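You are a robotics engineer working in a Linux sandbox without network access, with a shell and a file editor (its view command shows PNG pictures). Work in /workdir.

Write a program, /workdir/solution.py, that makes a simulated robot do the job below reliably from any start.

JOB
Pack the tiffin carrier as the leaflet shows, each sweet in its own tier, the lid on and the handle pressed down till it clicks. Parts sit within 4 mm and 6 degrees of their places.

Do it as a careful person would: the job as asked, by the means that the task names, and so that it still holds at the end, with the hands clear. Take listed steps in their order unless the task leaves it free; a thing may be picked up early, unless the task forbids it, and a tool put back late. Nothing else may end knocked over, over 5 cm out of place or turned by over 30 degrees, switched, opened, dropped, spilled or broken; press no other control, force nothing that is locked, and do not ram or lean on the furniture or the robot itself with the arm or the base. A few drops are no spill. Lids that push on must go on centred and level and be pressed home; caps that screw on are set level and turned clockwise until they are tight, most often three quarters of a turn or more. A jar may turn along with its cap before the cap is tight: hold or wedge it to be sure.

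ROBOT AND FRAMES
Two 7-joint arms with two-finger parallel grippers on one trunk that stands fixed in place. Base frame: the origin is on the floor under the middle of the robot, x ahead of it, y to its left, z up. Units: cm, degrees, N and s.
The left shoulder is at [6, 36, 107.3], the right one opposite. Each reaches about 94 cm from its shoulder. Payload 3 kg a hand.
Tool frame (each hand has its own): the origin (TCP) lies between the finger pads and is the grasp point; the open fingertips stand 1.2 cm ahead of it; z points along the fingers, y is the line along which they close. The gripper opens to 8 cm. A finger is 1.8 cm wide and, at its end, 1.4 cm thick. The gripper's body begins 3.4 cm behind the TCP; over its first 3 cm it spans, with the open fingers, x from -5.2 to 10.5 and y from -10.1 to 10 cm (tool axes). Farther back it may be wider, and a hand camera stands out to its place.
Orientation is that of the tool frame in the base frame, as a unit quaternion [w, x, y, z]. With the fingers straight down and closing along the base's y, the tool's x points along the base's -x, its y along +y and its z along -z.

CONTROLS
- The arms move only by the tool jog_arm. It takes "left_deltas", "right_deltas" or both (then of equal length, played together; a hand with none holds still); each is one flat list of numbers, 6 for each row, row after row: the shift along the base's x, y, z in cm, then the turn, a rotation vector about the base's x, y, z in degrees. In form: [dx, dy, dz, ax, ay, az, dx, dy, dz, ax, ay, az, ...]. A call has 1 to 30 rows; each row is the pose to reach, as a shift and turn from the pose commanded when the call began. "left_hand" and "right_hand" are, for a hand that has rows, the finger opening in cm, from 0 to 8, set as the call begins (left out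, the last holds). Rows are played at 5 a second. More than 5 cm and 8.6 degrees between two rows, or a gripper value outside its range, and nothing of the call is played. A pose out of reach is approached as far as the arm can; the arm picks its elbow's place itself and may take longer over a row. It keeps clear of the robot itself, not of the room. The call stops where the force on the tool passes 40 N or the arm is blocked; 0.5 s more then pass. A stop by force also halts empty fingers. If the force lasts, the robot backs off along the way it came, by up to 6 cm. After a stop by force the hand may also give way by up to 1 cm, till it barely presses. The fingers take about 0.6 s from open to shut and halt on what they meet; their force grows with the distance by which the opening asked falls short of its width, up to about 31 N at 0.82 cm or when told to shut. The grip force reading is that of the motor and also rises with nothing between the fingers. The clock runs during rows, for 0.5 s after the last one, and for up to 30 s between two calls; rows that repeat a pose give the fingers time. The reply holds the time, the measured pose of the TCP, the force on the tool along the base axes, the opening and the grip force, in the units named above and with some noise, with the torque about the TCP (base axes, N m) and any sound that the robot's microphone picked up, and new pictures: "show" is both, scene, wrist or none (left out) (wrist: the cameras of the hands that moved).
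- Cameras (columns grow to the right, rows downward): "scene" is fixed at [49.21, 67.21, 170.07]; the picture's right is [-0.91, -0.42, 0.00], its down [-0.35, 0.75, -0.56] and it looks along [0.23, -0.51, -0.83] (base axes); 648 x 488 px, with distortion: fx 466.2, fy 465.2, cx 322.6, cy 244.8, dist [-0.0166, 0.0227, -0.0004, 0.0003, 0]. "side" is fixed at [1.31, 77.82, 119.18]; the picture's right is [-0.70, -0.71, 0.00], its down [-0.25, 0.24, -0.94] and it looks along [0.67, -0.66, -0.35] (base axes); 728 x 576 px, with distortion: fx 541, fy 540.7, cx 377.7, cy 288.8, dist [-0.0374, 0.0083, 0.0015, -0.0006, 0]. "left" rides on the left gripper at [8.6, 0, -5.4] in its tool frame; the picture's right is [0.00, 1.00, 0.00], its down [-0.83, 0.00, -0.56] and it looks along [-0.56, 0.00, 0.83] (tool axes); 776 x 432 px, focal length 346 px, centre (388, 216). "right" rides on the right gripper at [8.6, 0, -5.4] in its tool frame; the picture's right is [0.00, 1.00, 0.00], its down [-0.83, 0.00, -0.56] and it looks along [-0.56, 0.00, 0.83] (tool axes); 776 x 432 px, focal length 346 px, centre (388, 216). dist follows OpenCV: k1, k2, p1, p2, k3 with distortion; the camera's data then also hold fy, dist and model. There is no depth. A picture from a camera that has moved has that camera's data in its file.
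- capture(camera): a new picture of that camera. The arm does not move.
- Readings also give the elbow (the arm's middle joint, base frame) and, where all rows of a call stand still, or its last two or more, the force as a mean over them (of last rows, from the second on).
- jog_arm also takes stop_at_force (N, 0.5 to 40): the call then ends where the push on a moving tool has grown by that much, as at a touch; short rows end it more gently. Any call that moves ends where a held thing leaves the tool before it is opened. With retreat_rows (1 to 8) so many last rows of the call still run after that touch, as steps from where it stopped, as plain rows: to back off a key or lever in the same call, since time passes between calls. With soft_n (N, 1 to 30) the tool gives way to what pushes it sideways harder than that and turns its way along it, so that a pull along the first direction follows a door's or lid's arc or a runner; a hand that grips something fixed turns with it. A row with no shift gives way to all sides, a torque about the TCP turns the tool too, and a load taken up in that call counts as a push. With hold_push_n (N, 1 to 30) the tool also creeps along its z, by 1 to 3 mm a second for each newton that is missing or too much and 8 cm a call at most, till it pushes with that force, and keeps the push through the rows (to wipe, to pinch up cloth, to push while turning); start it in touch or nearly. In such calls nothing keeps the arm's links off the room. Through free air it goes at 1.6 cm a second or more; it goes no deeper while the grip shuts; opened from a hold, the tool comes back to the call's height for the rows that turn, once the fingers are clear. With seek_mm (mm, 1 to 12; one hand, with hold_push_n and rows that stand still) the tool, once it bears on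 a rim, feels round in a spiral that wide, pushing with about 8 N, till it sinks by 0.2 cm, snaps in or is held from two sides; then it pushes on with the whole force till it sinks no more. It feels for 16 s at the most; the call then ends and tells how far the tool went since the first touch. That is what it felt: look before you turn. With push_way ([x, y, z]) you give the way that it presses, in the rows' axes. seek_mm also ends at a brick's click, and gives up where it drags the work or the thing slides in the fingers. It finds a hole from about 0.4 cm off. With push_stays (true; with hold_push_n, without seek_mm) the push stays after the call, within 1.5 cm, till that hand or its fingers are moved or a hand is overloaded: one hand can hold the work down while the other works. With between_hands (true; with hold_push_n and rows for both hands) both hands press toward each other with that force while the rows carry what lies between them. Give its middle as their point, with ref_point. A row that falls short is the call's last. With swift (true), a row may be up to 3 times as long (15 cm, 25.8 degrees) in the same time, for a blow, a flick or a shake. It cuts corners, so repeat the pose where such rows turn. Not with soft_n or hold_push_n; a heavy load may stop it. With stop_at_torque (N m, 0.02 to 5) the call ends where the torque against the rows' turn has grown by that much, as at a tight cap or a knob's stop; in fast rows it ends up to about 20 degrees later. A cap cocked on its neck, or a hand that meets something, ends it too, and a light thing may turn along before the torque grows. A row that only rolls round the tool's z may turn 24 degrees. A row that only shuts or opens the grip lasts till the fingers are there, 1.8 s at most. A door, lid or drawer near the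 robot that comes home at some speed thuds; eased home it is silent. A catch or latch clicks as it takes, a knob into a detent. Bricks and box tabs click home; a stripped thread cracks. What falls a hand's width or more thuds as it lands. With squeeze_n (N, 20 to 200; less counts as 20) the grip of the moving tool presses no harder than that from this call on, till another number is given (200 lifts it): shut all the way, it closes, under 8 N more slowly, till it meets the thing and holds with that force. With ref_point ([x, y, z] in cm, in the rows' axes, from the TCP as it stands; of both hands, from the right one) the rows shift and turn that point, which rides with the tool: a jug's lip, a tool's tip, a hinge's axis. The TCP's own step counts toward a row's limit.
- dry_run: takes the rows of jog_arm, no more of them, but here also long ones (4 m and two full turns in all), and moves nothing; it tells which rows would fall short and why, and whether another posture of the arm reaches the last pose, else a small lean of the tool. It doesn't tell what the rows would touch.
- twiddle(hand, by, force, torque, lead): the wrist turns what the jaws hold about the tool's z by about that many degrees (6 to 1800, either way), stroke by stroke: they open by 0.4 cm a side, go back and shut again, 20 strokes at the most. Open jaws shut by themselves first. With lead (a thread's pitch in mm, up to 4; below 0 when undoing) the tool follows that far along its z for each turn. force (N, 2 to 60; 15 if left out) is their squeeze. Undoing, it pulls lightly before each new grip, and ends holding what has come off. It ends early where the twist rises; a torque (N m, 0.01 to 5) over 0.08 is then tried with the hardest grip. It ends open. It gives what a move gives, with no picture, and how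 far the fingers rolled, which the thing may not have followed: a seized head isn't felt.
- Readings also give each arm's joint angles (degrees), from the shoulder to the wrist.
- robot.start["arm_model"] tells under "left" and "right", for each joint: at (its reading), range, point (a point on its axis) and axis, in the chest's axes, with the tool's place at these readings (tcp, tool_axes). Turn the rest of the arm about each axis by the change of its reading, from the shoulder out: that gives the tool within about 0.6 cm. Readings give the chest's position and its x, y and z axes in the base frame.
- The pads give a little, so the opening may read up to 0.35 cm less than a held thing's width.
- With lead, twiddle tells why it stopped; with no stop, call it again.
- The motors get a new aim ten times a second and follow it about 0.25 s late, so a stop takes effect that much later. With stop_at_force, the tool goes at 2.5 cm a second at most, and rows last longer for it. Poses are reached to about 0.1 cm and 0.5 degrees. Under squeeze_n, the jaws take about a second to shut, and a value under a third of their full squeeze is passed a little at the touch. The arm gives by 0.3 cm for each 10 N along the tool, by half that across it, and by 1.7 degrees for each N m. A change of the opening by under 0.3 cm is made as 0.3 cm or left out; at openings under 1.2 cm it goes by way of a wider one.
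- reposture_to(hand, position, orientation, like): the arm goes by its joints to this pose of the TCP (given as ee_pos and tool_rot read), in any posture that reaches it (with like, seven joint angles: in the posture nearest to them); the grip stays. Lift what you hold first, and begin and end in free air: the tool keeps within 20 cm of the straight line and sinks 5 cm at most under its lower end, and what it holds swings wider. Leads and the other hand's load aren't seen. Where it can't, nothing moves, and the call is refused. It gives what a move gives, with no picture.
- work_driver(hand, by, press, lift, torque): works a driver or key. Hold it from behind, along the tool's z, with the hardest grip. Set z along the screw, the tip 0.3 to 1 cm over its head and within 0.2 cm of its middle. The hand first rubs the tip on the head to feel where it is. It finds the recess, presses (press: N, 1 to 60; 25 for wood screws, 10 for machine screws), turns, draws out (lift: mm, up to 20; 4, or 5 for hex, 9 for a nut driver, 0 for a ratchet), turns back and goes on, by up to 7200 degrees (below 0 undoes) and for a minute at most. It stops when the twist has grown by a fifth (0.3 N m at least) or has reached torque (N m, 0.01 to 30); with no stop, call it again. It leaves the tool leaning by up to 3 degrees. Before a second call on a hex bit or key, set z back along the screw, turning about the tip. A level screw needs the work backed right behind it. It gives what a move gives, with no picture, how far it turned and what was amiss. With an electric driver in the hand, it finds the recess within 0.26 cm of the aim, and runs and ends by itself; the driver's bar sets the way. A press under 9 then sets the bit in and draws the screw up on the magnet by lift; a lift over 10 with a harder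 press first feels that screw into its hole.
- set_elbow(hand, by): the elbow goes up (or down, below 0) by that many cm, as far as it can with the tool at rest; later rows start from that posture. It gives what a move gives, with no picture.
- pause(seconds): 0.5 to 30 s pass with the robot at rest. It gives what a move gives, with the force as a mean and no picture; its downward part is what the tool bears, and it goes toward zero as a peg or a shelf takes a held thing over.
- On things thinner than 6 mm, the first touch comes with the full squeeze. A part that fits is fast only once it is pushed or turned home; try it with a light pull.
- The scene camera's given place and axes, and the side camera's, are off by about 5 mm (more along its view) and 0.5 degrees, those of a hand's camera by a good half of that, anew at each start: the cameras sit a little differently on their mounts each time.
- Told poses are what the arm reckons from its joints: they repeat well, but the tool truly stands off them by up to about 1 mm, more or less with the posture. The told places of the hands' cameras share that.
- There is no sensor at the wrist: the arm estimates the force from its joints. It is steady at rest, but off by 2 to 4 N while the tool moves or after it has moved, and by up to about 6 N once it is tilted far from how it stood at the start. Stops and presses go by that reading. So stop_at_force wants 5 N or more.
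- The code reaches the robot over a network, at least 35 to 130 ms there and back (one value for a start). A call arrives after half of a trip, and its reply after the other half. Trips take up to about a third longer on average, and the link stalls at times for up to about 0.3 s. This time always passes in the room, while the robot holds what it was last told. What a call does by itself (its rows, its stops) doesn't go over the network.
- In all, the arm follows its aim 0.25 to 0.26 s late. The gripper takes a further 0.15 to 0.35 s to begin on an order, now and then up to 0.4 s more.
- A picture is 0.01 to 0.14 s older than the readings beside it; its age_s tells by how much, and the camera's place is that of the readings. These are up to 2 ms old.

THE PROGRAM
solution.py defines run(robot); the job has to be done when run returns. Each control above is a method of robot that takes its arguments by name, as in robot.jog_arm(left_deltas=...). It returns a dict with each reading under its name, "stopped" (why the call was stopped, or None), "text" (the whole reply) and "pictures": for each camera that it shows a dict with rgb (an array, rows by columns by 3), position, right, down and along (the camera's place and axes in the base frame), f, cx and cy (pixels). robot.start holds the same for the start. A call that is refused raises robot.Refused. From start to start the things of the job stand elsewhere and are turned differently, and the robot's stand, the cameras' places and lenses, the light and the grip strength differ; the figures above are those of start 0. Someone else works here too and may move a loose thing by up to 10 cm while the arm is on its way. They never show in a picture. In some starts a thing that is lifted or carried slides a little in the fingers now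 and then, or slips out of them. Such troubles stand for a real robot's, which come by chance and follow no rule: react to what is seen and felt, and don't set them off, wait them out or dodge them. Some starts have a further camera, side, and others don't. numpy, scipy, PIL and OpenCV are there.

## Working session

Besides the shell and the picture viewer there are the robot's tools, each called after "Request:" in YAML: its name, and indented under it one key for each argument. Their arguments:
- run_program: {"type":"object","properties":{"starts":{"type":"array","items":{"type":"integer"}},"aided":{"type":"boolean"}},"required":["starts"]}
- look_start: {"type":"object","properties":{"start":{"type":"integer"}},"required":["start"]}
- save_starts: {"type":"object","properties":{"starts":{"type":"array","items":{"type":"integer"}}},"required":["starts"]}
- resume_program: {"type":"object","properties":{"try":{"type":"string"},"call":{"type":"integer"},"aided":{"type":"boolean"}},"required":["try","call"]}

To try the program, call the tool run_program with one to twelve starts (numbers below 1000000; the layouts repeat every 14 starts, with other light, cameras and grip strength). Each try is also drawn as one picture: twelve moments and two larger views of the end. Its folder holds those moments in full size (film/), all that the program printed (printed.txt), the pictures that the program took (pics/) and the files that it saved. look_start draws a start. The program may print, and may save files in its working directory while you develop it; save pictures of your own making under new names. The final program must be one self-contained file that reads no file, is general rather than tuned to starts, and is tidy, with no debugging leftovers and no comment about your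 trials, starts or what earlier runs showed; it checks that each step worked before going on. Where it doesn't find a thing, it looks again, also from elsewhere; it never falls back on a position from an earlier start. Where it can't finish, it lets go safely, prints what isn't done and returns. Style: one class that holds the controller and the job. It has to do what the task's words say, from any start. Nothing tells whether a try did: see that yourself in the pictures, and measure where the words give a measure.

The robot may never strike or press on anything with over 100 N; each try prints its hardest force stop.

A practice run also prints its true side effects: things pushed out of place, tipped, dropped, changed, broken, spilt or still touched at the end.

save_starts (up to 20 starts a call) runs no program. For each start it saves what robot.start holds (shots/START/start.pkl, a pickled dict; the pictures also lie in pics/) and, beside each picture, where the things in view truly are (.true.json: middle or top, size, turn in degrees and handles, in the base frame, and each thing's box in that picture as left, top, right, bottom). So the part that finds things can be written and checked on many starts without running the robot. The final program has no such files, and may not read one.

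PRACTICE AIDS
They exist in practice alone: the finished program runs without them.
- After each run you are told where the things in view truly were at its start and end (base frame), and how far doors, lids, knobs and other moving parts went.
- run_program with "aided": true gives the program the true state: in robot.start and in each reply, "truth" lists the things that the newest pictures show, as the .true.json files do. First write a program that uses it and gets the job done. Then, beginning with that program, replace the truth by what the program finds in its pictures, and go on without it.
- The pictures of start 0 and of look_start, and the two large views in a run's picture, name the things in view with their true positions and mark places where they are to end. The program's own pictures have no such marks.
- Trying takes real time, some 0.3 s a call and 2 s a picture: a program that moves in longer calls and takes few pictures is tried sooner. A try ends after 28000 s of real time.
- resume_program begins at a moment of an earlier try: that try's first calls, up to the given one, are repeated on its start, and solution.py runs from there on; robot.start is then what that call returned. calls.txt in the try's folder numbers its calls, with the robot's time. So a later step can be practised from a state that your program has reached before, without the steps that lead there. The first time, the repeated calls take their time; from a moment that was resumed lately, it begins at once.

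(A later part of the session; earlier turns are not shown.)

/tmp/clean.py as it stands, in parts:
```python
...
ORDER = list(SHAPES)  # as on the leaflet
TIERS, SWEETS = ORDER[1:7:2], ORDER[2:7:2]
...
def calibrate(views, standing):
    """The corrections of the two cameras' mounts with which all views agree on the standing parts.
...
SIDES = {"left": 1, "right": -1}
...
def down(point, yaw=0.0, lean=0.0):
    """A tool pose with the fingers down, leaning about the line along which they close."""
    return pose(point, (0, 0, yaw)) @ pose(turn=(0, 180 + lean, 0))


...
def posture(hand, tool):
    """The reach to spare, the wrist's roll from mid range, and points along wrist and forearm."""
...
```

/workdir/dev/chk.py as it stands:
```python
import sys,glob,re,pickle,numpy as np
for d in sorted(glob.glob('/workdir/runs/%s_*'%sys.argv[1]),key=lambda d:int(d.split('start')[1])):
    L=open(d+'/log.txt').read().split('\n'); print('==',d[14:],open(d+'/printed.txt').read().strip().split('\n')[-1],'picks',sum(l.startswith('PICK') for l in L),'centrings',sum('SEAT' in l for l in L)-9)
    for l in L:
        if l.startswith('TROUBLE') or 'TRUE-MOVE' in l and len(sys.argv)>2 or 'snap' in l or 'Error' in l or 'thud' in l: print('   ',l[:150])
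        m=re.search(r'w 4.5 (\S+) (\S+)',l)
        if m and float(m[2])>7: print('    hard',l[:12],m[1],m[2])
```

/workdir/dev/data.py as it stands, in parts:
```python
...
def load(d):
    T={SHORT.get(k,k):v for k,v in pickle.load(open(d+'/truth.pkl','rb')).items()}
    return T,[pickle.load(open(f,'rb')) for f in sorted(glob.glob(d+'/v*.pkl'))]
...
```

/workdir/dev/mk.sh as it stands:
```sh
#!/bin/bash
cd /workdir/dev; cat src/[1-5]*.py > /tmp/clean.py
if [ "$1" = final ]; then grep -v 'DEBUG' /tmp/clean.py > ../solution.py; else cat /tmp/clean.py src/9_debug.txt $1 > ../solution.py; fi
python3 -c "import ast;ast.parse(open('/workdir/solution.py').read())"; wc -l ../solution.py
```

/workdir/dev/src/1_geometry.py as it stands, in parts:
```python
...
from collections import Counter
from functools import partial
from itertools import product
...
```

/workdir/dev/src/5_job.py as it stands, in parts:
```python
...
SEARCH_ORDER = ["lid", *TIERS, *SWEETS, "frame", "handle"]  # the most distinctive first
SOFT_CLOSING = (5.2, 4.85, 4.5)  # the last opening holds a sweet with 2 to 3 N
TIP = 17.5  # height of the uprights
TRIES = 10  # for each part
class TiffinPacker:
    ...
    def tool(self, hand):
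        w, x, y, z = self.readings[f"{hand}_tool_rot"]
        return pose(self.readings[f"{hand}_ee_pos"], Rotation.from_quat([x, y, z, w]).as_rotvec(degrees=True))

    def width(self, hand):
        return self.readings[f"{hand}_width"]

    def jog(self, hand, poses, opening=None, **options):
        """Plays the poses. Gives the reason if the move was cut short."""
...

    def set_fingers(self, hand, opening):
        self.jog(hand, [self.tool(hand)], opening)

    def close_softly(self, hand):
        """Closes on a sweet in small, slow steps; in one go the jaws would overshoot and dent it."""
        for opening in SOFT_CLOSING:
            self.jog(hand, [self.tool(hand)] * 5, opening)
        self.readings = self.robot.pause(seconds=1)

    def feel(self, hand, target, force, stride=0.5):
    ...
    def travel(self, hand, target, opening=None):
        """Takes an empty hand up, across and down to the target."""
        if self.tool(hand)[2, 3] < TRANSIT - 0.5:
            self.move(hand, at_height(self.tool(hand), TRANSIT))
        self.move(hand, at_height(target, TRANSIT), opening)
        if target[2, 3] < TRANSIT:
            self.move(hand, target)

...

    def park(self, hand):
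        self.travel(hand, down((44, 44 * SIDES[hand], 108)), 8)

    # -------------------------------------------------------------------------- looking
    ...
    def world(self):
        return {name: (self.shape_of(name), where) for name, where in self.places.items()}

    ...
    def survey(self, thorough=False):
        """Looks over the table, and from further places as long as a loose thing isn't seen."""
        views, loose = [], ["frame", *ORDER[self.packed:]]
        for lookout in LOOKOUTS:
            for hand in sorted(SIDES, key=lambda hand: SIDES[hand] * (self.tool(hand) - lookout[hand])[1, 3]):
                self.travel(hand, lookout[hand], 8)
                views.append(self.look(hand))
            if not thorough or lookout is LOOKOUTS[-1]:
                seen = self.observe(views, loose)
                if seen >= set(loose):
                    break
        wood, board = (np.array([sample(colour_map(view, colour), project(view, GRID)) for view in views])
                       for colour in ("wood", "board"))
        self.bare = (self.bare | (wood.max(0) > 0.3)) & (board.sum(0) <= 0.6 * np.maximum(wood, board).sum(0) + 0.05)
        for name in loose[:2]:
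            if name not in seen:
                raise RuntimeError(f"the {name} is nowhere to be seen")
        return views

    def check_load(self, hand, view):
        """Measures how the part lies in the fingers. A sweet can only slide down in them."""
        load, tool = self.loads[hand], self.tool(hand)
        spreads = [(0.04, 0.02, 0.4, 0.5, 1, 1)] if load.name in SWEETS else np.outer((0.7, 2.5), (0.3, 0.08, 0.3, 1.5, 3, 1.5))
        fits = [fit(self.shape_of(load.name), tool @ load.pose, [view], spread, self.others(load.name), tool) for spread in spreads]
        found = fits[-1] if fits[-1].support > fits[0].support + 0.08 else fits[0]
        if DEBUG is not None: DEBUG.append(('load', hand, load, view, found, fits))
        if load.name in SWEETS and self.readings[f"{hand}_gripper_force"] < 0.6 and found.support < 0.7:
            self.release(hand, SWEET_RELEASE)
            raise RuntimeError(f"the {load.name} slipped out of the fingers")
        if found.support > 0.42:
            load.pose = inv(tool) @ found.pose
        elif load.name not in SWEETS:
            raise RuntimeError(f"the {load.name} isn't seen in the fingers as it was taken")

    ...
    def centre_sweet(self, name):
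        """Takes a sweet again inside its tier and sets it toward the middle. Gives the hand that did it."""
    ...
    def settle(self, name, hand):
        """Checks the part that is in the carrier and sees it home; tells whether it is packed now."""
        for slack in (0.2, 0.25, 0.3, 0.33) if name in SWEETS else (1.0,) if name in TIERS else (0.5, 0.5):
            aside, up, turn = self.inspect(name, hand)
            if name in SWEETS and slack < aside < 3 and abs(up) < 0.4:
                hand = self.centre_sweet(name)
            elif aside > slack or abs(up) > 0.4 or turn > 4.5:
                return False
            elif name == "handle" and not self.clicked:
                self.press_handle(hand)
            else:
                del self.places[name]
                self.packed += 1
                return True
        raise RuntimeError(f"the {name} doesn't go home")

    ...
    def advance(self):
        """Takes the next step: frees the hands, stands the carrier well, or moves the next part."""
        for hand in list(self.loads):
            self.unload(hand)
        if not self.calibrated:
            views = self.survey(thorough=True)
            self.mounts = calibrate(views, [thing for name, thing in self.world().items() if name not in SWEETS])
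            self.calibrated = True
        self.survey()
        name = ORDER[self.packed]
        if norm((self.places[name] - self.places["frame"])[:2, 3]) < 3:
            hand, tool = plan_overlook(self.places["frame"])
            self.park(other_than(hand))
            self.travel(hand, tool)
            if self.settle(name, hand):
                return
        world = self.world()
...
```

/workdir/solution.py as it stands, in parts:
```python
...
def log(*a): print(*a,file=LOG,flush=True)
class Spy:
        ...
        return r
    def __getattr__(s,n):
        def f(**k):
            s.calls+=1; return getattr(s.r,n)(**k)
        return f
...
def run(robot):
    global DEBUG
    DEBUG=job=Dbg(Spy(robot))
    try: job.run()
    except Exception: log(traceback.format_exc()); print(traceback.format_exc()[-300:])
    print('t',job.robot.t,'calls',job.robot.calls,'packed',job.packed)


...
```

Request:
run_program:
  starts: [32,36,38]
  aided: true

```text
start 32: the program ran to its end; ended at 788 s after 688 calls; force stops 0; side effects: none; picture: runs/023_start32/film.png
truly, at the start (base frame, cm): tiffin frame middle [83.0, 14.7, 80.7], turned 151.0 degrees; green tiffin tier middle [87.6, 38.8, 74.6], turned 74.0 degrees; palm cake middle [74.7, -31.9, 73.6], turned 152.0 degrees; yellow tiffin tier middle [65.8, 34.5, 74.6], turned 4.0 degrees; cotton cake middle [59.9, -9.9, 74.4], turned 47.0 degrees; blue tiffin tier middle [86.7, -7.3, 74.6], turned 105.0 degrees; coconut custard middle [74.9, -22.6, 73.6], turned 96.0 degrees; tiffin lid middle [70.8, 52.0, 73.8], turned -179.0 degrees; tiffin handle middle [71.8, -3.6, 73.3], turned 87.0 degrees; sweets board middle [61.5, -2.7, 72.4], turned -91.0 degrees
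truly, at the end (base frame, cm): tiffin frame middle [83.0, 14.7, 80.7], turned 151.0 degrees; green tiffin tier middle [87.6, 38.8, 74.6], turned 74.0 degrees; palm cake middle [74.6, -31.9, 73.6], turned 140.0 degrees; yellow tiffin tier middle [65.8, 34.5, 74.6], turned 4.0 degrees; cotton cake middle [60.0, -9.9, 74.4], turned 33.0 degrees; blue tiffin tier middle [86.7, -7.3, 74.6], turned 105.0 degrees; coconut custard middle [74.8, -22.6, 73.6], turned 85.0 degrees; tiffin lid middle [70.8, 52.0, 73.8], turned -179.0 degrees; tiffin handle middle [71.8, -3.6, 73.3], turned 87.0 degrees; sweets board middle [61.5, -2.7, 72.4], turned -91.0 degrees; snake plant middle [113.0, -33.0, 97.0], turned -90.0 degrees
palm P 4.42/4.0* | 4.49/3.2* | 4.51/2.3* | 4.47/1.4* | 4.52/2.3 | 4.51/1.6*
palm Q 4.49/3.3 | 4.56/2.9 | 4.29/5.2* 4.52/3.7 4.50/0.1 4.58/3.1 | 4.51/1.9 | 3.90/15.1* 4.51/1.2 4.52/1.5 4.52/1.5 | 4.52/1.3*
palm G 4.47/3.2* | 4.45/3.5* | 4.45/1.4* | 4.52/1.7 | 4.52/1.6 | 4.43/2.7*
palm J 4.58/2.8* | 4.58/2.0 | 4.54/2.0* | 4.58/2.1* | 4.58/1.3* | 4.56/1.6*
cott P 4.49/3.6* | 4.51/3.3 | 4.46/2.9* | 4.45/2.8* | 4.46/3.2* | 4.49/3.7*
cott Q 4.56/3.0 | 4.42/5.0* | 4.52/3.0 | 4.47/3.0* | 4.52/2.9 | 4.56/3.0
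cott G 4.51/4.0* | 4.47/4.0* | 4.52/2.4 | 4.49/2.8* | 4.49/2.3* | 4.45/4.3*
cott J 4.60/2.6* | 4.56/3.4 | 4.56/1.8* | 4.56/2.3* | 4.58/2.2* | 4.65/2.3
coco P 4.46/3.4* | 4.45/2.9* | 4.50/3.9* | 4.52/2.0 | 4.43/3.5* | 4.45/2.4*
coco Q 4.52/2.8 | 4.51/2.2 | 4.54/1.8 | 4.50/2.2 | 4.50/2.9 | 4.47/2.5*
coco G 4.42/3.7* | 4.45/2.7* | 4.39/2.6* | 4.43/2.9* | 4.52/2.5 | 4.39/2.9*
coco J 4.64/2.2 | 4.64/2.0 | 4.59/1.9* | 4.63/1.8 | 4.65/1.1 | 4.58/1.5

start 36: the program ran to its end; ended at 756 s after 688 calls; force stops 0; side effects: none; picture: runs/023_start36/film.png
truly, at the start (base frame, cm): tiffin frame middle [82.8, 16.9, 80.7], turned 146.0 degrees; green tiffin tier middle [79.8, 39.8, 74.6], turned 156.0 degrees; palm cake middle [60.3, 19.3, 73.6], turned 69.0 degrees; yellow tiffin tier middle [62.3, 35.6, 74.6], turned 101.0 degrees; cotton cake middle [58.8, 2.9, 74.1], turned -121.0 degrees; blue tiffin tier middle [81.5, -1.6, 74.6], turned -91.0 degrees; coconut custard middle [71.9, -25.2, 73.6], turned -157.0 degrees; tiffin lid middle [80.0, 57.0, 73.8], turned -109.0 degrees; tiffin handle middle [85.2, -22.1, 73.3], turned -116.0 degrees; sweets board middle [64.5, -5.0, 72.4], turned -90.0 degrees
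truly, at the end (base frame, cm): tiffin frame middle [82.8, 16.9, 80.7], turned 146.0 degrees; green tiffin tier middle [79.8, 39.8, 74.6], turned 156.0 degrees; palm cake middle [59.9, 19.5, 73.6], turned 33.0 degrees; yellow tiffin tier middle [62.3, 35.6, 74.6], turned 101.0 degrees; cotton cake middle [58.6, 2.8, 74.0], turned -131.0 degrees; blue tiffin tier middle [81.5, -1.6, 74.6], turned -91.0 degrees; coconut custard middle [72.0, -25.5, 73.6], turned -171.0 degrees; tiffin lid middle [80.0, 57.0, 73.8], turned -109.0 degrees; tiffin handle middle [85.2, -22.1, 73.3], turned -116.0 degrees; sweets board middle [64.6, -5.0, 72.4], turned -90.0 degrees; snake plant middle [113.0, -28.0, 97.0], turned -90.0 degrees
palm P 4.38/2.8* | 4.44/2.2* | 3.88/14.9* 4.55/1.4 4.51/2.0 4.48/1.0 | 3.85/13.3* 4.55/1.2 4.55/0.0 4.48/0.8 | 4.41/2.8* | 3.88/13.4* 4.38/5.5 4.58/2.7 4.44/2.2
palm Q 4.51/0.1* 4.30/27.2 4.58/1.8 3.92/15.4 | 4.44/2.0* | 4.44/1.3* | 4.41/1.8* | 3.88/14.5* 4.51/1.7 4.51/1.9 4.51/1.9 | 3.88/14.4* 4.55/1.6 5.46/0.4 4.51/2.5
palm G 3.88/14.3* 4.48/8.7 4.48/0.1 4.51/1.3 | 4.38/3.4* | 4.41/2.4* | 4.44/2.5* | 4.41/2.3* | 4.38/2.4*
palm J 4.79/0.1 4.79/0.0 4.79/0.2 4.79/0.0 | 4.51/2.1 | 4.79/0.1 4.79/0.0 4.79/0.1 4.79/0.0 | 4.58/1.5 | 4.55/1.1* | 4.51/2.1*
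cott P 3.92/15.8* 4.51/1.7 4.51/2.5 4.51/2.5 | 3.88/14.6* 4.48/8.6 4.44/7.0 4.34/3.4 | 4.38/2.6* | 4.51/0.8* | 4.20/4.9* 4.48/1.9 4.51/1.9 4.51/1.9 | 3.85/13.1* 4.48/0.5 4.55/0.0 4.51/1.6
cott Q 4.44/3.2* | 4.41/2.5* | 4.51/1.6 | 3.81/12.8* 4.55/1.3 4.17/4.6 4.51/1.5 | 4.44/2.0* | 3.85/13.3* 4.48/1.0 4.51/1.9 4.51/2.3
cott G 4.51/2.0 | 4.34/3.3* | 4.44/1.7* | 4.41/1.7 | 4.41/2.6* | 4.51/1.7
cott J 4.62/1.3 | 4.51/1.5 | 4.58/1.3 | 4.55/1.2 | 4.55/1.5* | 4.55/1.6*
coco P 4.48/3.8* | 4.44/2.9* | 4.51/0.9 | 4.44/2.2* | 3.88/15.0* 4.58/1.2 4.51/1.7 4.51/1.5 | 4.41/2.3*
coco Q 4.34/5.6* | 3.88/14.8* 4.44/8.3 4.51/1.2 4.51/1.8 | 3.85/12.2* 4.55/1.0 4.51/1.5 4.51/1.6 | 4.44/2.0* | 4.44/2.2* | 4.44/2.4*
coco G 4.41/4.6* | 4.38/2.7* | 4.44/1.8* | 4.41/2.5* | 3.85/13.4* 4.51/2.3 4.48/1.7 4.48/2.2 | 4.41/2.8*
coco J 4.65/1.8 | 4.79/0.0 4.79/0.0 4.79/0.2 4.79/0.0 | 4.62/0.2 | 4.55/1.7* | 4.79/0.1 4.79/0.1 4.79/0.1 4.79/0.1 | 4.55/1.6*

start 38: the program ran to its end; ended at 519 s after 459 calls; force stops 0; side effects: none; picture: runs/023_start38/film.png
truly, at the start (base frame, cm): tiffin frame middle [66.1, 7.8, 80.7], turned -154.0 degrees; green tiffin tier middle [85.9, 32.8, 74.6], turned -133.0 degrees; palm cake middle [67.2, -24.3, 74.4], turned -167.0 degrees; yellow tiffin tier middle [64.5, 30.7, 74.6], turned 106.0 degrees; cotton cake middle [80.6, 18.9, 73.6], turned -113.0 degrees; blue tiffin tier middle [86.2, -8.6, 74.6], turned 135.0 degrees; coconut custard middle [76.2, -26.5, 73.6], turned -65.0 degrees; tiffin lid middle [66.4, 51.5, 73.8], turned -4.0 degrees; tiffin handle middle [91.0, -28.6, 73.3], turned -147.0 degrees; sweets board middle [64.2, -14.9, 72.4], turned -87.0 degrees
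truly, at the end (base frame, cm): tiffin frame middle [66.1, 7.8, 80.7], turned -154.0 degrees; green tiffin tier middle [85.9, 32.8, 74.6], turned -133.0 degrees; palm cake middle [67.4, -24.8, 74.4], turned 156.0 degrees; yellow tiffin tier middle [64.5, 30.7, 74.6], turned 106.0 degrees; cotton cake middle [80.6, 18.9, 73.6], turned -113.0 degrees; blue tiffin tier middle [86.2, -8.6, 74.6], turned 135.0 degrees; coconut custard middle [76.0, -26.7, 73.6], turned -81.0 degrees; tiffin lid middle [66.4, 51.5, 73.8], turned -4.0 degrees; tiffin handle middle [91.0, -28.6, 73.3], turned -147.0 degrees; sweets board middle [64.2, -14.9, 72.4], turned -87.0 degrees; snake plant middle [113.0, -38.0, 97.0], turned -90.0 degrees
palm P 3.92/13.3* 4.54/1.7 4.54/1.8 4.54/1.3 | 4.50/1.2* | 4.54/1.7 | 4.54/2.0 | 4.54/2.0 | 4.36/2.7*
palm Q 4.46/1.9* | 4.46/2.2 | 4.43/3.0* | 3.89/12.0* 4.54/1.4 4.54/1.0 4.54/2.1 | 4.50/1.8 | 4.50/2.2
palm G 4.54/1.7 | 4.54/1.8 | 4.54/2.1 | 4.43/2.2* | 4.54/1.9 | 4.50/2.1
palm J 4.57/2.1 | 4.57/1.4 | 4.54/2.0 | 4.57/1.0* | 4.39/3.9 4.72/1.5 4.00/11.3 4.64/1.2 | 4.54/1.0
coco P 4.50/2.2 | 4.54/2.1 | 4.39/2.1* | 4.50/1.1* | 4.46/1.4* | 4.39/1.7*
coco Q 4.43/2.1* | 3.85/10.5* 4.57/0.6 4.54/2.0 4.54/1.6 | 4.43/2.1* | 4.25/3.5* 4.50/0.5 4.50/1.1 4.50/1.2 | 4.50/2.2 | 4.25/3.6* 4.57/1.5 4.54/2.4 4.54/2.8
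coco G 4.43/2.3* | 4.50/1.3 | 4.43/1.9* | 4.46/2.0 | 4.43/0.8* | 4.43/1.4*
coco J 4.57/1.7* | 4.54/0.8 | 4.57/0.8* | 4.54/1.1* | 4.54/0.8 | 4.57/1.6
```

```bash
cd /workdir/dev && python3 - <<'EOF'
p='src/5_job.py'; s=open(p).read()
def rep(a,b):
    global s
    assert s.count(a)==1,(a,s.count(a)); s=s.replace(a,b)
rep('''SOFT_CLOSING = (5.2, 4.85, 4.5)  # the last opening holds a sweet with 2 to 3 N
''','''SOFT_CLOSING = (5.1, 4.5)  # just clear of a sweet, then holding it with 2 to 3 N
EASY_POSTURE = [0, -15, 0, 135, 0, 55, 0]  # joint angles with the elbow up
''')
rep('''    def set_fingers(self, hand, opening):
        self.jog(hand, [self.tool(hand)], opening)
''','''    def set_fingers(self, hand, opening, squeeze=200):
        self.jog(hand, [self.tool(hand)], opening, squeeze_n=squeeze)

    def wait(self, seconds):
        self.readings = self.robot.pause(seconds=seconds)
''')
rep('''        """Closes on a sweet in small, slow steps; in one go the jaws would overshoot and dent it."""
        for opening in SOFT_CLOSING:
            self.jog(hand, [self.tool(hand)] * 5, opening)
        self.readings = self.robot.pause(seconds=1)
''','''        """Closes slowly on a sweet, which overshooting jaws would dent, and lets the jaws come to rest."""
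        for opening in SOFT_CLOSING:
            self.set_fingers(hand, opening, squeeze=20)
        for _ in range(4):
            before = self.width(hand)
            self.wait(1)
            if abs(self.width(hand) - before) < 0.05:
                break

    def feels_grip(self, hand):
        """Tells whether the jaws press on anything. The reading is noisy, so a low one is repeated."""
        for _ in range(3):
            if self.readings[f"{hand}_gripper_force"] > 0.6:
                return True
            self.wait(0.5)
        return False
''')
rep('''        if load.name in SWEETS and self.readings[f"{hand}_gripper_force"] < 0.6 and found.support < 0.7:''','''        if load.name in SWEETS and found.support < 0.7 and not self.feels_grip(hand):''')
rep('''    def park(self, hand):
        self.travel(hand, down((44, 44 * SIDES[hand], 108)), 8)
''','''    def wound_up(self, hand):
        """Tells whether the elbow has swung to the side, from where the shoulder may run into its stops."""
        return abs(self.readings[f"{hand}_joint angles"][2]) > 30

    def park(self, hand):
        """Takes the hand out of the way, with the arm in an easy posture."""
        spot = [44, 44 * SIDES[hand], 108]
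        self.travel(hand, down(spot), 8)
        if self.wound_up(hand):
            with suppress(self.robot.Refused):
                self.readings = self.robot.reposture_to(hand=hand, position=spot, orientation=[0, 0, 1, 0], like=EASY_POSTURE)
''')
rep('''        views, loose = [], ["frame", *ORDER[self.packed:]]
''','''        views, loose = [], ["frame", *ORDER[self.packed:]]
        for hand in filter(self.wound_up, SIDES):
            self.park(hand)
''')
rep('''            views = self.survey(thorough=True)
            self.mounts = calibrate(views, [thing for name, thing in self.world().items() if name not in SWEETS])
            self.calibrated = True
''','''            self.calibrate_cameras()
''')
rep('''    def check_load(self, hand, view):''','''    def calibrate_cameras(self):
        views = self.survey(thorough=True)
        self.mounts = calibrate(views, [thing for name, thing in self.world().items() if name not in SWEETS])
        self.calibrated = True

    def check_load(self, hand, view):''')
rep('''            if name in SWEETS and slack < aside < 3 and abs(up) < 0.4:
                hand = self.centre_sweet(name)
            elif aside > slack or abs(up) > 0.4 or turn > 4.5:
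                return False
            elif name == "handle" and not self.clicked:''','''            locked = name == "handle" and self.clicked
            if name in SWEETS and slack < aside < 3 and abs(up) < 0.4:
                hand = self.centre_sweet(name)
            elif not locked and (aside > slack or abs(up) > 0.4 or turn > 4.5):
                return False
            elif not locked and name == "handle":''')
open(p,'w').write(s)
p='src/1_geometry.py'; s=open(p).read()
rep("from functools","from contextlib import suppress\nfrom functools")
open(p,'w').write(s)
p='src/9_debug.txt'; s=open(p).read()
rep("    def __getattr__(s,n):","    def reposture_to(s,**k):\n        s.calls+=1; r=s.r.reposture_to(**k); log('  REPOSTURE c%d'%s.calls,k['hand'],r[k['hand']+'_joint angles'],r['stopped']); return r\n    def __getattr__(s,n):")
rep("print('t',job.robot.t,","import resource; print('MB',resource.getrusage(0).ru_maxrss//1000,'t',job.robot.t,")
open(p,'w').write(s)
EOF
grep -n "sited\|clicked" src/5_job.py; ./mk.sh; rm -rf ../runs/01[3-6]_*/v*.pkl
```

```text
25:        self.calibrated = self.sited = self.clicked = False
47:            self.clicked |= "snap" in str(self.readings.get("heard"))
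343:        self.clicked = False
387:            if not self.clicked:
394:            locked = name == "handle" and self.clicked
433:        if not self.sited and (plan := plan_site(world, self.packed, self.bare)):
436:            self.sited = True
438:        self.sited = True
445:            self.sited = False
466:        print(f"Not packed: {undone}." if undone else "The carrier is packed and its handle has clicked.")
1416 ../solution.py
```

Request:
run_program:
  starts: [34,35,40,41,42,43,44,45,46,47]
  aided: true

```text
start 34: the program ran to its end; ended at 518 s after 343 calls; force stops 0; side effects: none; picture: runs/024_start34/film.png
truly, at the start (base frame, cm): tiffin frame middle [82.7, 10.3, 80.7], turned 100.0 degrees; green tiffin tier middle [85.9, 29.7, 74.6], turned 10.0 degrees; palm cake middle [65.7, -15.0, 74.4], turned 54.0 degrees; yellow tiffin tier middle [63.2, 28.7, 74.6], turned -121.0 degrees; cotton cake middle [62.8, 12.6, 73.6], turned 58.0 degrees; blue tiffin tier middle [79.8, -13.1, 74.6], turned -164.0 degrees; coconut custard middle [66.1, 3.9, 73.6], turned -127.0 degrees; tiffin lid middle [73.9, 48.9, 73.8], turned -48.0 degrees; tiffin handle middle [81.7, -33.7, 73.3], turned 8.0 degrees; sweets board middle [65.3, -16.1, 72.4], turned -90.0 degrees
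truly, at the end (base frame, cm): tiffin frame middle [64.8, 65.1, 80.7], turned 90.0 degrees; green tiffin tier middle [64.8, 65.1, 74.9], turned 90.0 degrees; palm cake middle [64.9, 65.2, 74.5], turned 128.0 degrees; yellow tiffin tier middle [64.8, 65.2, 79.7], turned -90.0 degrees; cotton cake middle [64.8, 65.2, 79.3], turned -17.0 degrees; blue tiffin tier middle [64.7, 65.2, 84.5], turned -90.0 degrees; coconut custard middle [64.7, 65.1, 84.1], turned -157.0 degrees; tiffin lid middle [64.8, 65.1, 88.3], turned -49.0 degrees; tiffin handle middle [64.8, 65.1, 91.5], turned -90.0 degrees
Trouble: the cotton cake isn't where it was.
The carrier is packed and its handle has clicked.
MB 415 t 517.6 calls 343 packed 9

start 35: the program ran to its end; ended at 485 s after 345 calls; force stops 0; side effects: none; picture: runs/024_start35/film.png
truly, at the start (base frame, cm): tiffin frame middle [83.4, 18.8, 80.7], turned -110.0 degrees; green tiffin tier middle [85.2, 37.1, 74.6], turned 20.0 degrees; palm cake middle [63.1, 5.2, 73.6], turned -22.0 degrees; yellow tiffin tier middle [66.2, 29.1, 74.6], turned -68.0 degrees; cotton cake middle [71.6, 13.2, 73.6], turned 92.0 degrees; blue tiffin tier middle [87.0, -2.4, 74.6], turned -89.0 degrees; coconut custard middle [65.2, -10.0, 74.4], turned -42.0 degrees; tiffin lid middle [70.0, 55.9, 73.8], turned 119.0 degrees; tiffin handle middle [90.1, -20.8, 73.3], turned 1.0 degrees; sweets board middle [68.7, -12.4, 72.4], turned -79.0 degrees
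truly, at the end (base frame, cm): tiffin frame middle [72.0, 70.9, 80.7], turned -90.0 degrees; green tiffin tier middle [72.0, 71.0, 74.9], turned 90.0 degrees; palm cake middle [71.9, 70.9, 74.5], turned 120.0 degrees; yellow tiffin tier middle [72.0, 70.9, 79.7], turned -90.0 degrees; cotton cake middle [71.9, 71.0, 79.3], turned 138.0 degrees; blue tiffin tier middle [72.0, 70.9, 84.5], turned -91.0 degrees; coconut custard middle [72.0, 70.7, 84.1], turned -72.0 degrees; tiffin lid middle [71.9, 70.8, 88.3], turned 44.0 degrees; tiffin handle middle [72.0, 70.9, 91.5], turned -90.0 degrees
Trouble: the palm cake isn't where it was.
The carrier is packed and its handle has clicked.
MB 409 t 485.3 calls 345 packed 9

start 40: the program ran to its end; ended at 561 s after 386 calls; force stops 0; side effects: none; picture: runs/024_start40/film.png
truly, at the start (base frame, cm): tiffin frame middle [65.0, 27.8, 80.7], turned -30.0 degrees; green tiffin tier middle [91.7, 30.4, 74.6], turned -87.0 degrees; palm cake middle [68.6, -33.7, 73.6], turned -34.0 degrees; yellow tiffin tier middle [63.3, 5.8, 74.6], turned -85.0 degrees; cotton cake middle [78.5, 13.0, 73.6], turned -46.0 degrees; blue tiffin tier middle [88.3, -8.4, 74.6], turned -24.0 degrees; coconut custard middle [70.5, -16.6, 74.2], turned -49.0 degrees; tiffin lid middle [76.6, 52.1, 73.8], turned -150.0 degrees; tiffin handle middle [84.0, -25.5, 73.3], turned -22.0 degrees; sweets board middle [65.4, -14.9, 72.4], turned -90.0 degrees
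truly, at the end (base frame, cm): tiffin frame middle [65.0, 27.8, 80.7], turned -29.0 degrees; green tiffin tier middle [65.0, 27.8, 74.9], turned 151.0 degrees; palm cake middle [65.1, 27.7, 74.5], turned 28.0 degrees; yellow tiffin tier middle [65.0, 27.8, 79.7], turned -29.0 degrees; cotton cake middle [65.0, 27.9, 79.3], turned 8.0 degrees; blue tiffin tier middle [65.0, 27.8, 84.5], turned -29.0 degrees; coconut custard middle [65.0, 27.9, 84.1], turned 5.0 degrees; tiffin lid middle [65.0, 27.8, 88.3], turned -168.0 degrees; tiffin handle middle [65.0, 27.8, 91.5], turned -29.0 degrees
Trouble: the lid slipped out of the fingers.
The carrier is packed and its handle has clicked.
MB 415 t 560.5 calls 386 packed 9

start 41: the program ran to its end; ended at 528 s after 359 calls; force stops 0; side effects: none; picture: runs/024_start41/film.png
truly, at the start (base frame, cm): tiffin frame middle [78.6, 12.2, 80.7], turned 47.0 degrees; green tiffin tier middle [82.8, 31.8, 74.6], turned -144.0 degrees; palm cake middle [58.3, -25.1, 74.0], turned 174.0 degrees; yellow tiffin tier middle [64.1, 32.8, 74.6], turned -112.0 degrees; cotton cake middle [64.4, 0.7, 73.6], turned 74.0 degrees; blue tiffin tier middle [77.7, -11.4, 74.6], turned -108.0 degrees; coconut custard middle [62.3, 11.5, 73.6], turned -7.0 degrees; tiffin lid middle [83.5, 54.7, 73.8], turned -96.0 degrees; tiffin handle middle [91.1, -30.9, 73.3], turned 140.0 degrees; sweets board middle [64.5, -15.0, 72.4], turned -90.0 degrees
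truly, at the end (base frame, cm): tiffin frame middle [78.6, 12.2, 80.7], turned 48.0 degrees; green tiffin tier middle [78.7, 12.2, 74.9], turned -132.0 degrees; palm cake middle [78.6, 12.4, 74.5], turned -137.0 degrees; yellow tiffin tier middle [78.7, 12.2, 79.7], turned -132.0 degrees; cotton cake middle [78.8, 12.2, 79.3], turned -43.0 degrees; blue tiffin tier middle [78.7, 12.2, 84.5], turned -132.0 degrees; coconut custard middle [78.8, 12.2, 84.1], turned 41.0 degrees; tiffin lid middle [78.7, 12.2, 88.3], turned -169.0 degrees; tiffin handle middle [78.6, 12.2, 91.5], turned -132.0 degrees
The carrier is packed and its handle has clicked.
MB 407 t 528.2 calls 359 packed 9

start 42: the program ran to its end; ended at 482 s after 333 calls; force stops 0; side effects: none; picture: runs/024_start42/film.png
truly, at the start (base frame, cm): tiffin frame middle [76.3, 3.9, 80.7], turned -92.0 degrees; green tiffin tier middle [88.2, 30.6, 74.6], turned -96.0 degrees; palm cake middle [61.5, -35.6, 73.6], turned 131.0 degrees; yellow tiffin tier middle [69.9, 22.8, 74.6], turned -180.0 degrees; cotton cake middle [61.1, -12.4, 74.4], turned 113.0 degrees; blue tiffin tier middle [81.3, -14.1, 74.6], turned -152.0 degrees; coconut custard middle [60.8, -21.0, 74.4], turned 173.0 degrees; tiffin lid middle [72.7, 51.1, 73.8], turned -52.0 degrees; tiffin handle middle [81.3, -33.6, 73.3], turned -150.0 degrees; sweets board middle [63.6, -18.4, 72.4], turned -104.0 degrees
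truly, at the end (base frame, cm): tiffin frame middle [71.0, 2.8, 80.7], turned -90.0 degrees; green tiffin tier middle [71.0, 2.8, 74.9], turned 90.0 degrees; palm cake middle [71.0, 2.8, 74.5], turned 162.0 degrees; yellow tiffin tier middle [71.0, 2.8, 79.7], turned -90.0 degrees; cotton cake middle [71.0, 2.9, 79.3], turned 98.0 degrees; blue tiffin tier middle [71.0, 2.8, 84.5], turned -90.0 degrees; coconut custard middle [70.9, 2.8, 84.1], turned 99.0 degrees; tiffin lid middle [70.9, 2.8, 88.3], turned -82.0 degrees; tiffin handle middle [71.0, 2.8, 91.5], turned -90.0 degrees
Trouble: the lid isn't where it was.
The carrier is packed and its handle has clicked.
MB 405 t 481.9 calls 333 packed 9

start 43: the program ran to its end; ended at 672 s after 391 calls; force stops 0; side effects: pinto blue is still touched; picture: runs/024_start43/film.png
truly, at the start (base frame, cm): tiffin frame middle [71.6, 10.5, 80.7], turned 84.0 degrees; green tiffin tier middle [84.0, 28.2, 74.6], turned -108.0 degrees; palm cake middle [62.9, -25.4, 74.1], turned 52.0 degrees; yellow tiffin tier middle [64.8, 41.8, 74.6], turned -78.0 degrees; cotton cake middle [61.8, -14.0, 74.4], turned 171.0 degrees; blue tiffin tier middle [85.4, -3.4, 74.6], turned -86.0 degrees; coconut custard middle [66.4, 25.8, 73.6], turned 72.0 degrees; tiffin lid middle [82.1, 48.7, 73.8], turned 146.0 degrees; tiffin handle middle [78.5, -21.3, 73.3], turned 161.0 degrees; sweets board middle [62.4, -12.6, 72.4], turned -84.0 degrees
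truly, at the end (base frame, cm): tiffin frame middle [67.9, 8.0, 80.7], turned 91.0 degrees; green tiffin tier middle [68.0, 8.0, 74.9], turned 91.0 degrees; palm cake middle [67.9, 8.0, 74.5], turned 72.0 degrees; yellow tiffin tier middle [68.0, 8.0, 79.7], turned -89.0 degrees; cotton cake middle [68.0, 8.0, 79.3], turned -142.0 degrees; blue tiffin tier middle [44.0, 44.1, 104.5], turned -40.0 degrees; coconut custard middle [46.3, 42.6, 104.1], turned -165.0 degrees; tiffin lid middle [82.1, 48.7, 73.8], turned 146.0 degrees; tiffin handle middle [78.5, -21.3, 73.3], turned 161.0 degrees
Trouble: the coconut custard isn't seen in the carrier.
Trouble: the frame is nowhere to be seen.
Trouble: the frame is nowhere to be seen.
Trouble: the frame is nowhere to be seen.
Trouble: the frame is nowhere to be seen.
Trouble: the frame is nowhere to be seen.
Trouble: the frame is nowhere to be seen.
Trouble: the frame is nowhere to be seen.
Trouble: the frame is nowhere to be seen.
Trouble: the frame is nowhere to be seen.
Not packed: coconut custard, lid, handle.
MB 408 t 670.5 calls 391 packed 6

start 44: the program ran to its end; ended at 650 s after 491 calls; force stops 0; side effects: none; picture: runs/024_start44/film.png
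truly, at the start (base frame, cm): tiffin frame middle [82.5, 24.8, 80.7], turned 26.0 degrees; green tiffin tier middle [81.2, 59.3, 74.6], turned 71.0 degrees; palm cake middle [71.2, -18.1, 73.6], turned 16.0 degrees; yellow tiffin tier middle [71.4, 41.3, 74.6], turned 168.0 degrees; cotton cake middle [65.0, 20.9, 74.4], turned -179.0 degrees; blue tiffin tier middle [83.7, 5.9, 74.6], turned -31.0 degrees; coconut custard middle [58.9, -1.8, 73.6], turned -68.0 degrees; tiffin lid middle [63.7, 63.3, 73.8], turned -72.0 degrees; tiffin handle middle [90.3, -14.6, 73.3], turned 140.0 degrees; sweets board middle [65.9, 10.1, 72.4], turned -76.0 degrees
truly, at the end (base frame, cm): tiffin frame middle [82.7, 24.9, 80.7], turned 23.0 degrees; green tiffin tier middle [82.8, 24.9, 74.9], turned 23.0 degrees; palm cake middle [82.9, 24.9, 74.5], turned 83.0 degrees; yellow tiffin tier middle [82.8, 24.9, 79.7], turned -157.0 degrees; cotton cake middle [82.8, 24.9, 79.3], turned -154.0 degrees; blue tiffin tier middle [82.8, 24.9, 84.5], turned 22.0 degrees; coconut custard middle [82.9, 24.8, 84.1], turned -89.0 degrees; tiffin lid middle [82.8, 24.9, 88.3], turned -119.0 degrees; tiffin handle middle [82.7, 24.9, 91.5], turned 23.0 degrees
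Trouble: the blue tier slipped out of the fingers.
Trouble: the coconut custard slipped out of the fingers.
Trouble: the lid slipped out of the fingers.
Trouble: the handle slipped out of the fingers.
Trouble: the handle slipped out of the fingers.
The carrier is packed and its handle has clicked.
MB 411 t 650.3 calls 491 packed 9

start 45: the program ran to its end; ended at 523 s after 372 calls; force stops 0; side effects: none; picture: runs/024_start45/film.png
truly, at the start (base frame, cm): tiffin frame middle [80.9, 12.3, 80.7], turned -84.0 degrees; green tiffin tier middle [84.9, 32.8, 74.6], turned -174.0 degrees; palm cake middle [66.0, -19.3, 74.1], turned 74.0 degrees; yellow tiffin tier middle [65.6, 31.6, 74.6], turned -24.0 degrees; cotton cake middle [66.6, 16.9, 73.6], turned -112.0 degrees; blue tiffin tier middle [82.0, -8.0, 74.6], turned -23.0 degrees; coconut custard middle [58.8, 18.6, 73.6], turned 89.0 degrees; tiffin lid middle [86.5, 56.3, 73.8], turned 140.0 degrees; tiffin handle middle [79.7, -23.0, 73.3], turned 170.0 degrees; sweets board middle [64.6, -6.8, 72.4], turned -85.0 degrees
truly, at the end (base frame, cm): tiffin frame middle [75.1, 7.9, 80.7], turned -90.0 degrees; green tiffin tier middle [75.1, 8.0, 74.9], turned -90.0 degrees; palm cake middle [75.1, 8.0, 74.5], turned 49.0 degrees; yellow tiffin tier middle [75.1, 8.0, 79.7], turned -90.0 degrees; cotton cake middle [75.2, 7.8, 79.3], turned -139.0 degrees; blue tiffin tier middle [75.1, 8.0, 84.5], turned -90.0 degrees; coconut custard middle [75.1, 8.1, 84.1], turned 45.0 degrees; tiffin lid middle [75.0, 8.2, 88.3], turned 81.0 degrees; tiffin handle middle [75.1, 7.9, 91.5], turned -90.0 degrees
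Trouble: the green tier slipped out of the fingers.
The carrier is packed and its handle has clicked.
MB 407 t 522.8 calls 372 packed 9

start 46: the program ran to its end; ended at 521 s after 249 calls; force stops 0; side effects: pinto green is still touched; picture: runs/024_start46/film.png
truly, at the start (base frame, cm): tiffin frame middle [83.0, 14.7, 80.7], turned 151.0 degrees; green tiffin tier middle [87.6, 38.8, 74.6], turned 74.0 degrees; palm cake middle [74.7, -31.9, 73.6], turned 152.0 degrees; yellow tiffin tier middle [65.8, 34.5, 74.6], turned 4.0 degrees; cotton cake middle [59.9, -9.9, 74.4], turned 47.0 degrees; blue tiffin tier middle [86.7, -7.3, 74.6], turned 105.0 degrees; coconut custard middle [74.9, -22.6, 73.6], turned 96.0 degrees; tiffin lid middle [70.8, 52.0, 73.8], turned -179.0 degrees; tiffin handle middle [71.8, -3.6, 73.3], turned 87.0 degrees; sweets board middle [61.5, -2.7, 72.4], turned -91.0 degrees
truly, at the end (base frame, cm): tiffin frame middle [71.0, 16.5, 80.7], turned -95.0 degrees; green tiffin tier middle [43.9, 44.0, 107.6], turned 37.0 degrees; palm cake middle [46.8, 44.5, 107.2], turned 145.0 degrees; yellow tiffin tier middle [65.8, 34.5, 74.6], turned 4.0 degrees; cotton cake middle [59.9, -9.9, 74.4], turned 47.0 degrees; blue tiffin tier middle [86.7, -7.3, 74.6], turned 105.0 degrees; coconut custard middle [74.9, -22.6, 73.6], turned 96.0 degrees; tiffin lid middle [70.8, 52.0, 73.8], turned -179.0 degrees; tiffin handle middle [71.8, -3.6, 73.3], turned 87.0 degrees
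Trouble: the palm cake isn't seen in the carrier.
Trouble: the frame is nowhere to be seen.
Trouble: the frame is nowhere to be seen.
Trouble: the frame is nowhere to be seen.
Trouble: the frame is nowhere to be seen.
Trouble: the frame is nowhere to be seen.
Trouble: the frame is nowhere to be seen.
Trouble: the frame is nowhere to be seen.
Trouble: the frame is nowhere to be seen.
Not packed: palm cake, yellow tier, cotton cake, blue tier, coconut custard, lid, handle.
MB 403 t 518.6 calls 249 packed 2

start 47: the program ran to its end; ended at 603 s after 413 calls; force stops 0; side effects: none; picture: runs/024_start47/film.png
truly, at the start (base frame, cm): tiffin frame middle [81.7, 13.3, 80.7], turned 107.0 degrees; green tiffin tier middle [82.9, 34.5, 74.6], turned 5.0 degrees; palm cake middle [67.9, 6.7, 73.6], turned 141.0 degrees; yellow tiffin tier middle [64.1, 23.4, 74.6], turned -36.0 degrees; cotton cake middle [57.7, -11.5, 73.6], turned -47.0 degrees; blue tiffin tier middle [79.2, -12.7, 74.6], turned -88.0 degrees; coconut custard middle [60.8, -22.6, 74.1], turned 69.0 degrees; tiffin lid middle [90.7, 50.8, 73.8], turned 180.0 degrees; tiffin handle middle [79.6, -30.0, 73.3], turned -148.0 degrees; sweets board middle [64.5, -10.0, 72.4], turned -90.0 degrees
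truly, at the end (base frame, cm): tiffin frame middle [67.1, 60.0, 80.7], turned 90.0 degrees; green tiffin tier middle [67.1, 60.0, 74.9], turned 90.0 degrees; palm cake middle [67.2, 60.0, 74.5], turned -129.0 degrees; yellow tiffin tier middle [67.1, 60.0, 79.7], turned -90.0 degrees; cotton cake middle [67.3, 59.8, 79.3], turned 19.0 degrees; blue tiffin tier middle [67.1, 60.0, 84.5], turned -90.0 degrees; coconut custard middle [67.0, 60.0, 84.1], turned 8.0 degrees; tiffin lid middle [67.1, 60.0, 88.3], turned -61.0 degrees; tiffin handle middle [67.1, 60.0, 91.5], turned -91.0 degrees
Trouble: the blue tier isn't where it was.
Trouble: the carrier isn't where it was.
The carrier is packed and its handle has clicked.
MB 407 t 602.6 calls 413 packed 9
```

```bash
cd /workdir/runs && for s in 43 46; do grep -m1 -B16 -A2 "TROUBLE" 024_start$s/log.txt | cut -c1-200; echo; done; cd ../dev; python3 chk.py 024 | grep -v "nowhere\|snap"
```

```text
  obs c232 coconut custard err[ 0.13 -0.03 -0.01] yaw0.0 tilt0.8/0  
  obs c234 coconut custard err[ 0.11 -0.06 -0.04] yaw0.0 tilt0.6/0  
   c236 t324 l [66.47, 25.82, 74.42] F [-0.7, -0.2, 0.8] w None 6.59 0.0  
   c237 t326 l [66.48, 25.82, 74.43] F [-0.8, -0.2, 0.7] w 5.1 5.26 0.1  
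   c238 t327 l [66.48, 25.82, 74.45] F [-0.5, -0.3, 1.4] w 4.5 4.46 3.1 stopped in row 1 (left hand): the held thing  
  load c241 coconut custard sup 0.62/0.62 n48 d [ 0.01 -0.   -0.16] [ 0.1 -1.2  0. ] err[ 0.08 -0.08  0.02] yaw0.0 tilt0.6/0
  conveyed c241-242 5s
  load c244 coconut custard sup 0.67/0.67 n48 d [ 0.  0. -0.] [ 0.  -0.3  0. ] err[ 0.01 -0.01  0.1 ] yaw0.0 tilt1.0/0
  obs c244 frame err[ 0.18 -0.1   0.05] yaw0.1 tilt0.0/0  
  load c248 coconut custard sup 0.70/0.70 n46 d [ 0.    0.   -0.06] [-0.1 -0.3 -0. ] err[-0.    0.01  0.03] yaw0.0 tilt1.2/0
  obs c248 frame err[ 0.16 -0.12  0.05] yaw0.5 tilt0.0/0  
   c251 t342 l [68.1, 7.84, 84.92] F [-1.2, -0.5, 0.0] w None 4.46 2.9  
  lowered [ 0.03 -0.02  0.07]
   c252 t343 l [68.09, 7.79, 84.91] F [-0.7, -0.4, 0.5] w 5.3 5.11 0.0  
   c254 t350 l [68.05, 7.85, 99.96] F [-1.7, -0.7, -1.9] w 8.0 5.11 0.0  
  obs c255 coconut custard UNSEEN  MISS ['handle', 'frame', 'coconut custard']
TROUBLE c255 the coconut custard isn't seen in the carrier
  obs c259 coconut custard err[ 27.4 -82.9 -35.5] yaw0.0 tilt0.5/0 MOVED ['coconut custard 61.6'] MISS ['lid', 'frame']
  obs c263 coconut custard err[ 15.41 -66.9  -31.5 ] yaw0.0 tilt0.6/0  MISS ['lid', 'frame']

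   c102 t162 l [58.17, 11.02, 74.4] F [-1.8, -0.8, 0.1] w 5.1 5.1 0.1  
   c103 t163 l [58.18, 11.02, 74.42] F [-1.6, -1.0, 0.7] w 4.5 4.5 2.5  
   c105 t165 l [58.2, 11.02, 76.35] F [-1.3, -2.4, -1.3] w None 4.5 2.1 stopped in row 1 (left hand): the held thing  
  load c106 palm cake sup 0.65/0.65 n46 d [ 0.01 -0.   -0.26] [-0.  -1.8  0.1] err[ 0.1  -0.06  0.11] yaw0.0 tilt2.1/0
  load c108 palm cake sup 0.70/0.70 n46 d [ 0.01 -0.    0.04] [ 0.  -0.9  0. ] err[ 0.11 -0.07  0.12] yaw0.0 tilt2.5/0
  conveyed c108-110 6s
  load c112 palm cake sup 0.72/0.72 n46 d [-0.01 -0.   -0.06] [ 0.1 -0.   0. ] err[-0.09 -0.1   0.11] yaw0.0 tilt2.2/0
  obs c112 frame err[-0.02  0.05  0.05] yaw0.7 tilt0.0/0  
  load c118 palm cake sup 0.76/0.76 n46 d [-0.   -0.    0.02] [-0.   0.1 -0. ] err[-0.05 -0.08  0.17] yaw0.0 tilt2.2/0
  obs c118 frame err[-0.02  0.06  0.05] yaw0.6 tilt0.0/0  
   c123 t183 l [71.08, 16.43, 75.3] F [0.0, 0.6, 1.7] w None 4.53 3.1  
  lowered [-0.   -0.02  0.09]
   c124 t184 l [71.07, 16.43, 75.28] F [0.3, -0.8, 1.6] w 5.3 5.16 0.0  
   c126 t192 l [71.02, 16.46, 99.91] F [-1.5, -0.9, -1.6] w 8.0 5.16 0.1  
  TRUE-MOVE c127 green tier [71.1, 16.5, 74.9] [71.0, 16.5, 99.5] -95.0 -95.0 0
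  obs c127 palm cake UNSEEN  MISS ['cotton cake', 'coconut custard', 'handle', 'frame', 'palm cake']
TROUBLE c127 the palm cake isn't seen in the carrier
  TRUE-MOVE c130 green tier [71.0, 16.5, 99.5] [56.0, 31.9, 109.6] -95.0 37.0 0
  obs c132 palm cake UNSEEN  MISS ['lid', 'yellow tier', 'handle', 'frame', 'palm cake']

== 024_start34 MB 415 t 517.6 calls 343 packed 9 picks 10 centrings 0
    TROUBLE c147 the cotton cake isn't where it was
== 024_start35 MB 409 t 485.3 calls 345 packed 9 picks 10 centrings 0
    TROUBLE c75 the palm cake isn't where it was
== 024_start40 MB 415 t 560.5 calls 386 packed 9 picks 12 centrings 0
    TROUBLE c282 the lid slipped out of the fingers
== 024_start41 MB 407 t 528.2 calls 359 packed 9 picks 9 centrings 1
    hard    c118 t194 3.95 13.2
== 024_start42 MB 405 t 481.9 calls 333 packed 9 picks 10 centrings 0
    TROUBLE c242 the lid isn't where it was
== 024_start43 MB 408 t 670.5 calls 391 packed 6 picks 7 centrings -3
    TROUBLE c255 the coconut custard isn't seen in the carrier
== 024_start44 MB 411 t 650.3 calls 491 packed 9 picks 15 centrings 2
    hard    c147 t206 3.98 13.4
    TROUBLE c209 the blue tier slipped out of the fingers
    hard    c256 t339 3.96 12.7
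    TROUBLE c268 the coconut custard slipped out of the fingers
    TROUBLE c341 the lid slipped out of the fingers
    TROUBLE c393 the handle slipped out of the fingers
    TROUBLE c426 the handle slipped out of the fingers
== 024_start45 MB 407 t 522.8 calls 372 packed 9 picks 11 centrings 0
    TROUBLE c49 the green tier slipped out of the fingers
== 024_start46 MB 403 t 518.6 calls 249 packed 2 picks 4 centrings -8
    hard    c77 t126  3.87 14.0
    TROUBLE c127 the palm cake isn't seen in the carrier
== 024_start47 MB 407 t 602.6 calls 413 packed 9 picks 13 centrings 0
    TROUBLE c194 the blue tier isn't where it was
    TROUBLE c327 the carrier isn't where it was
```

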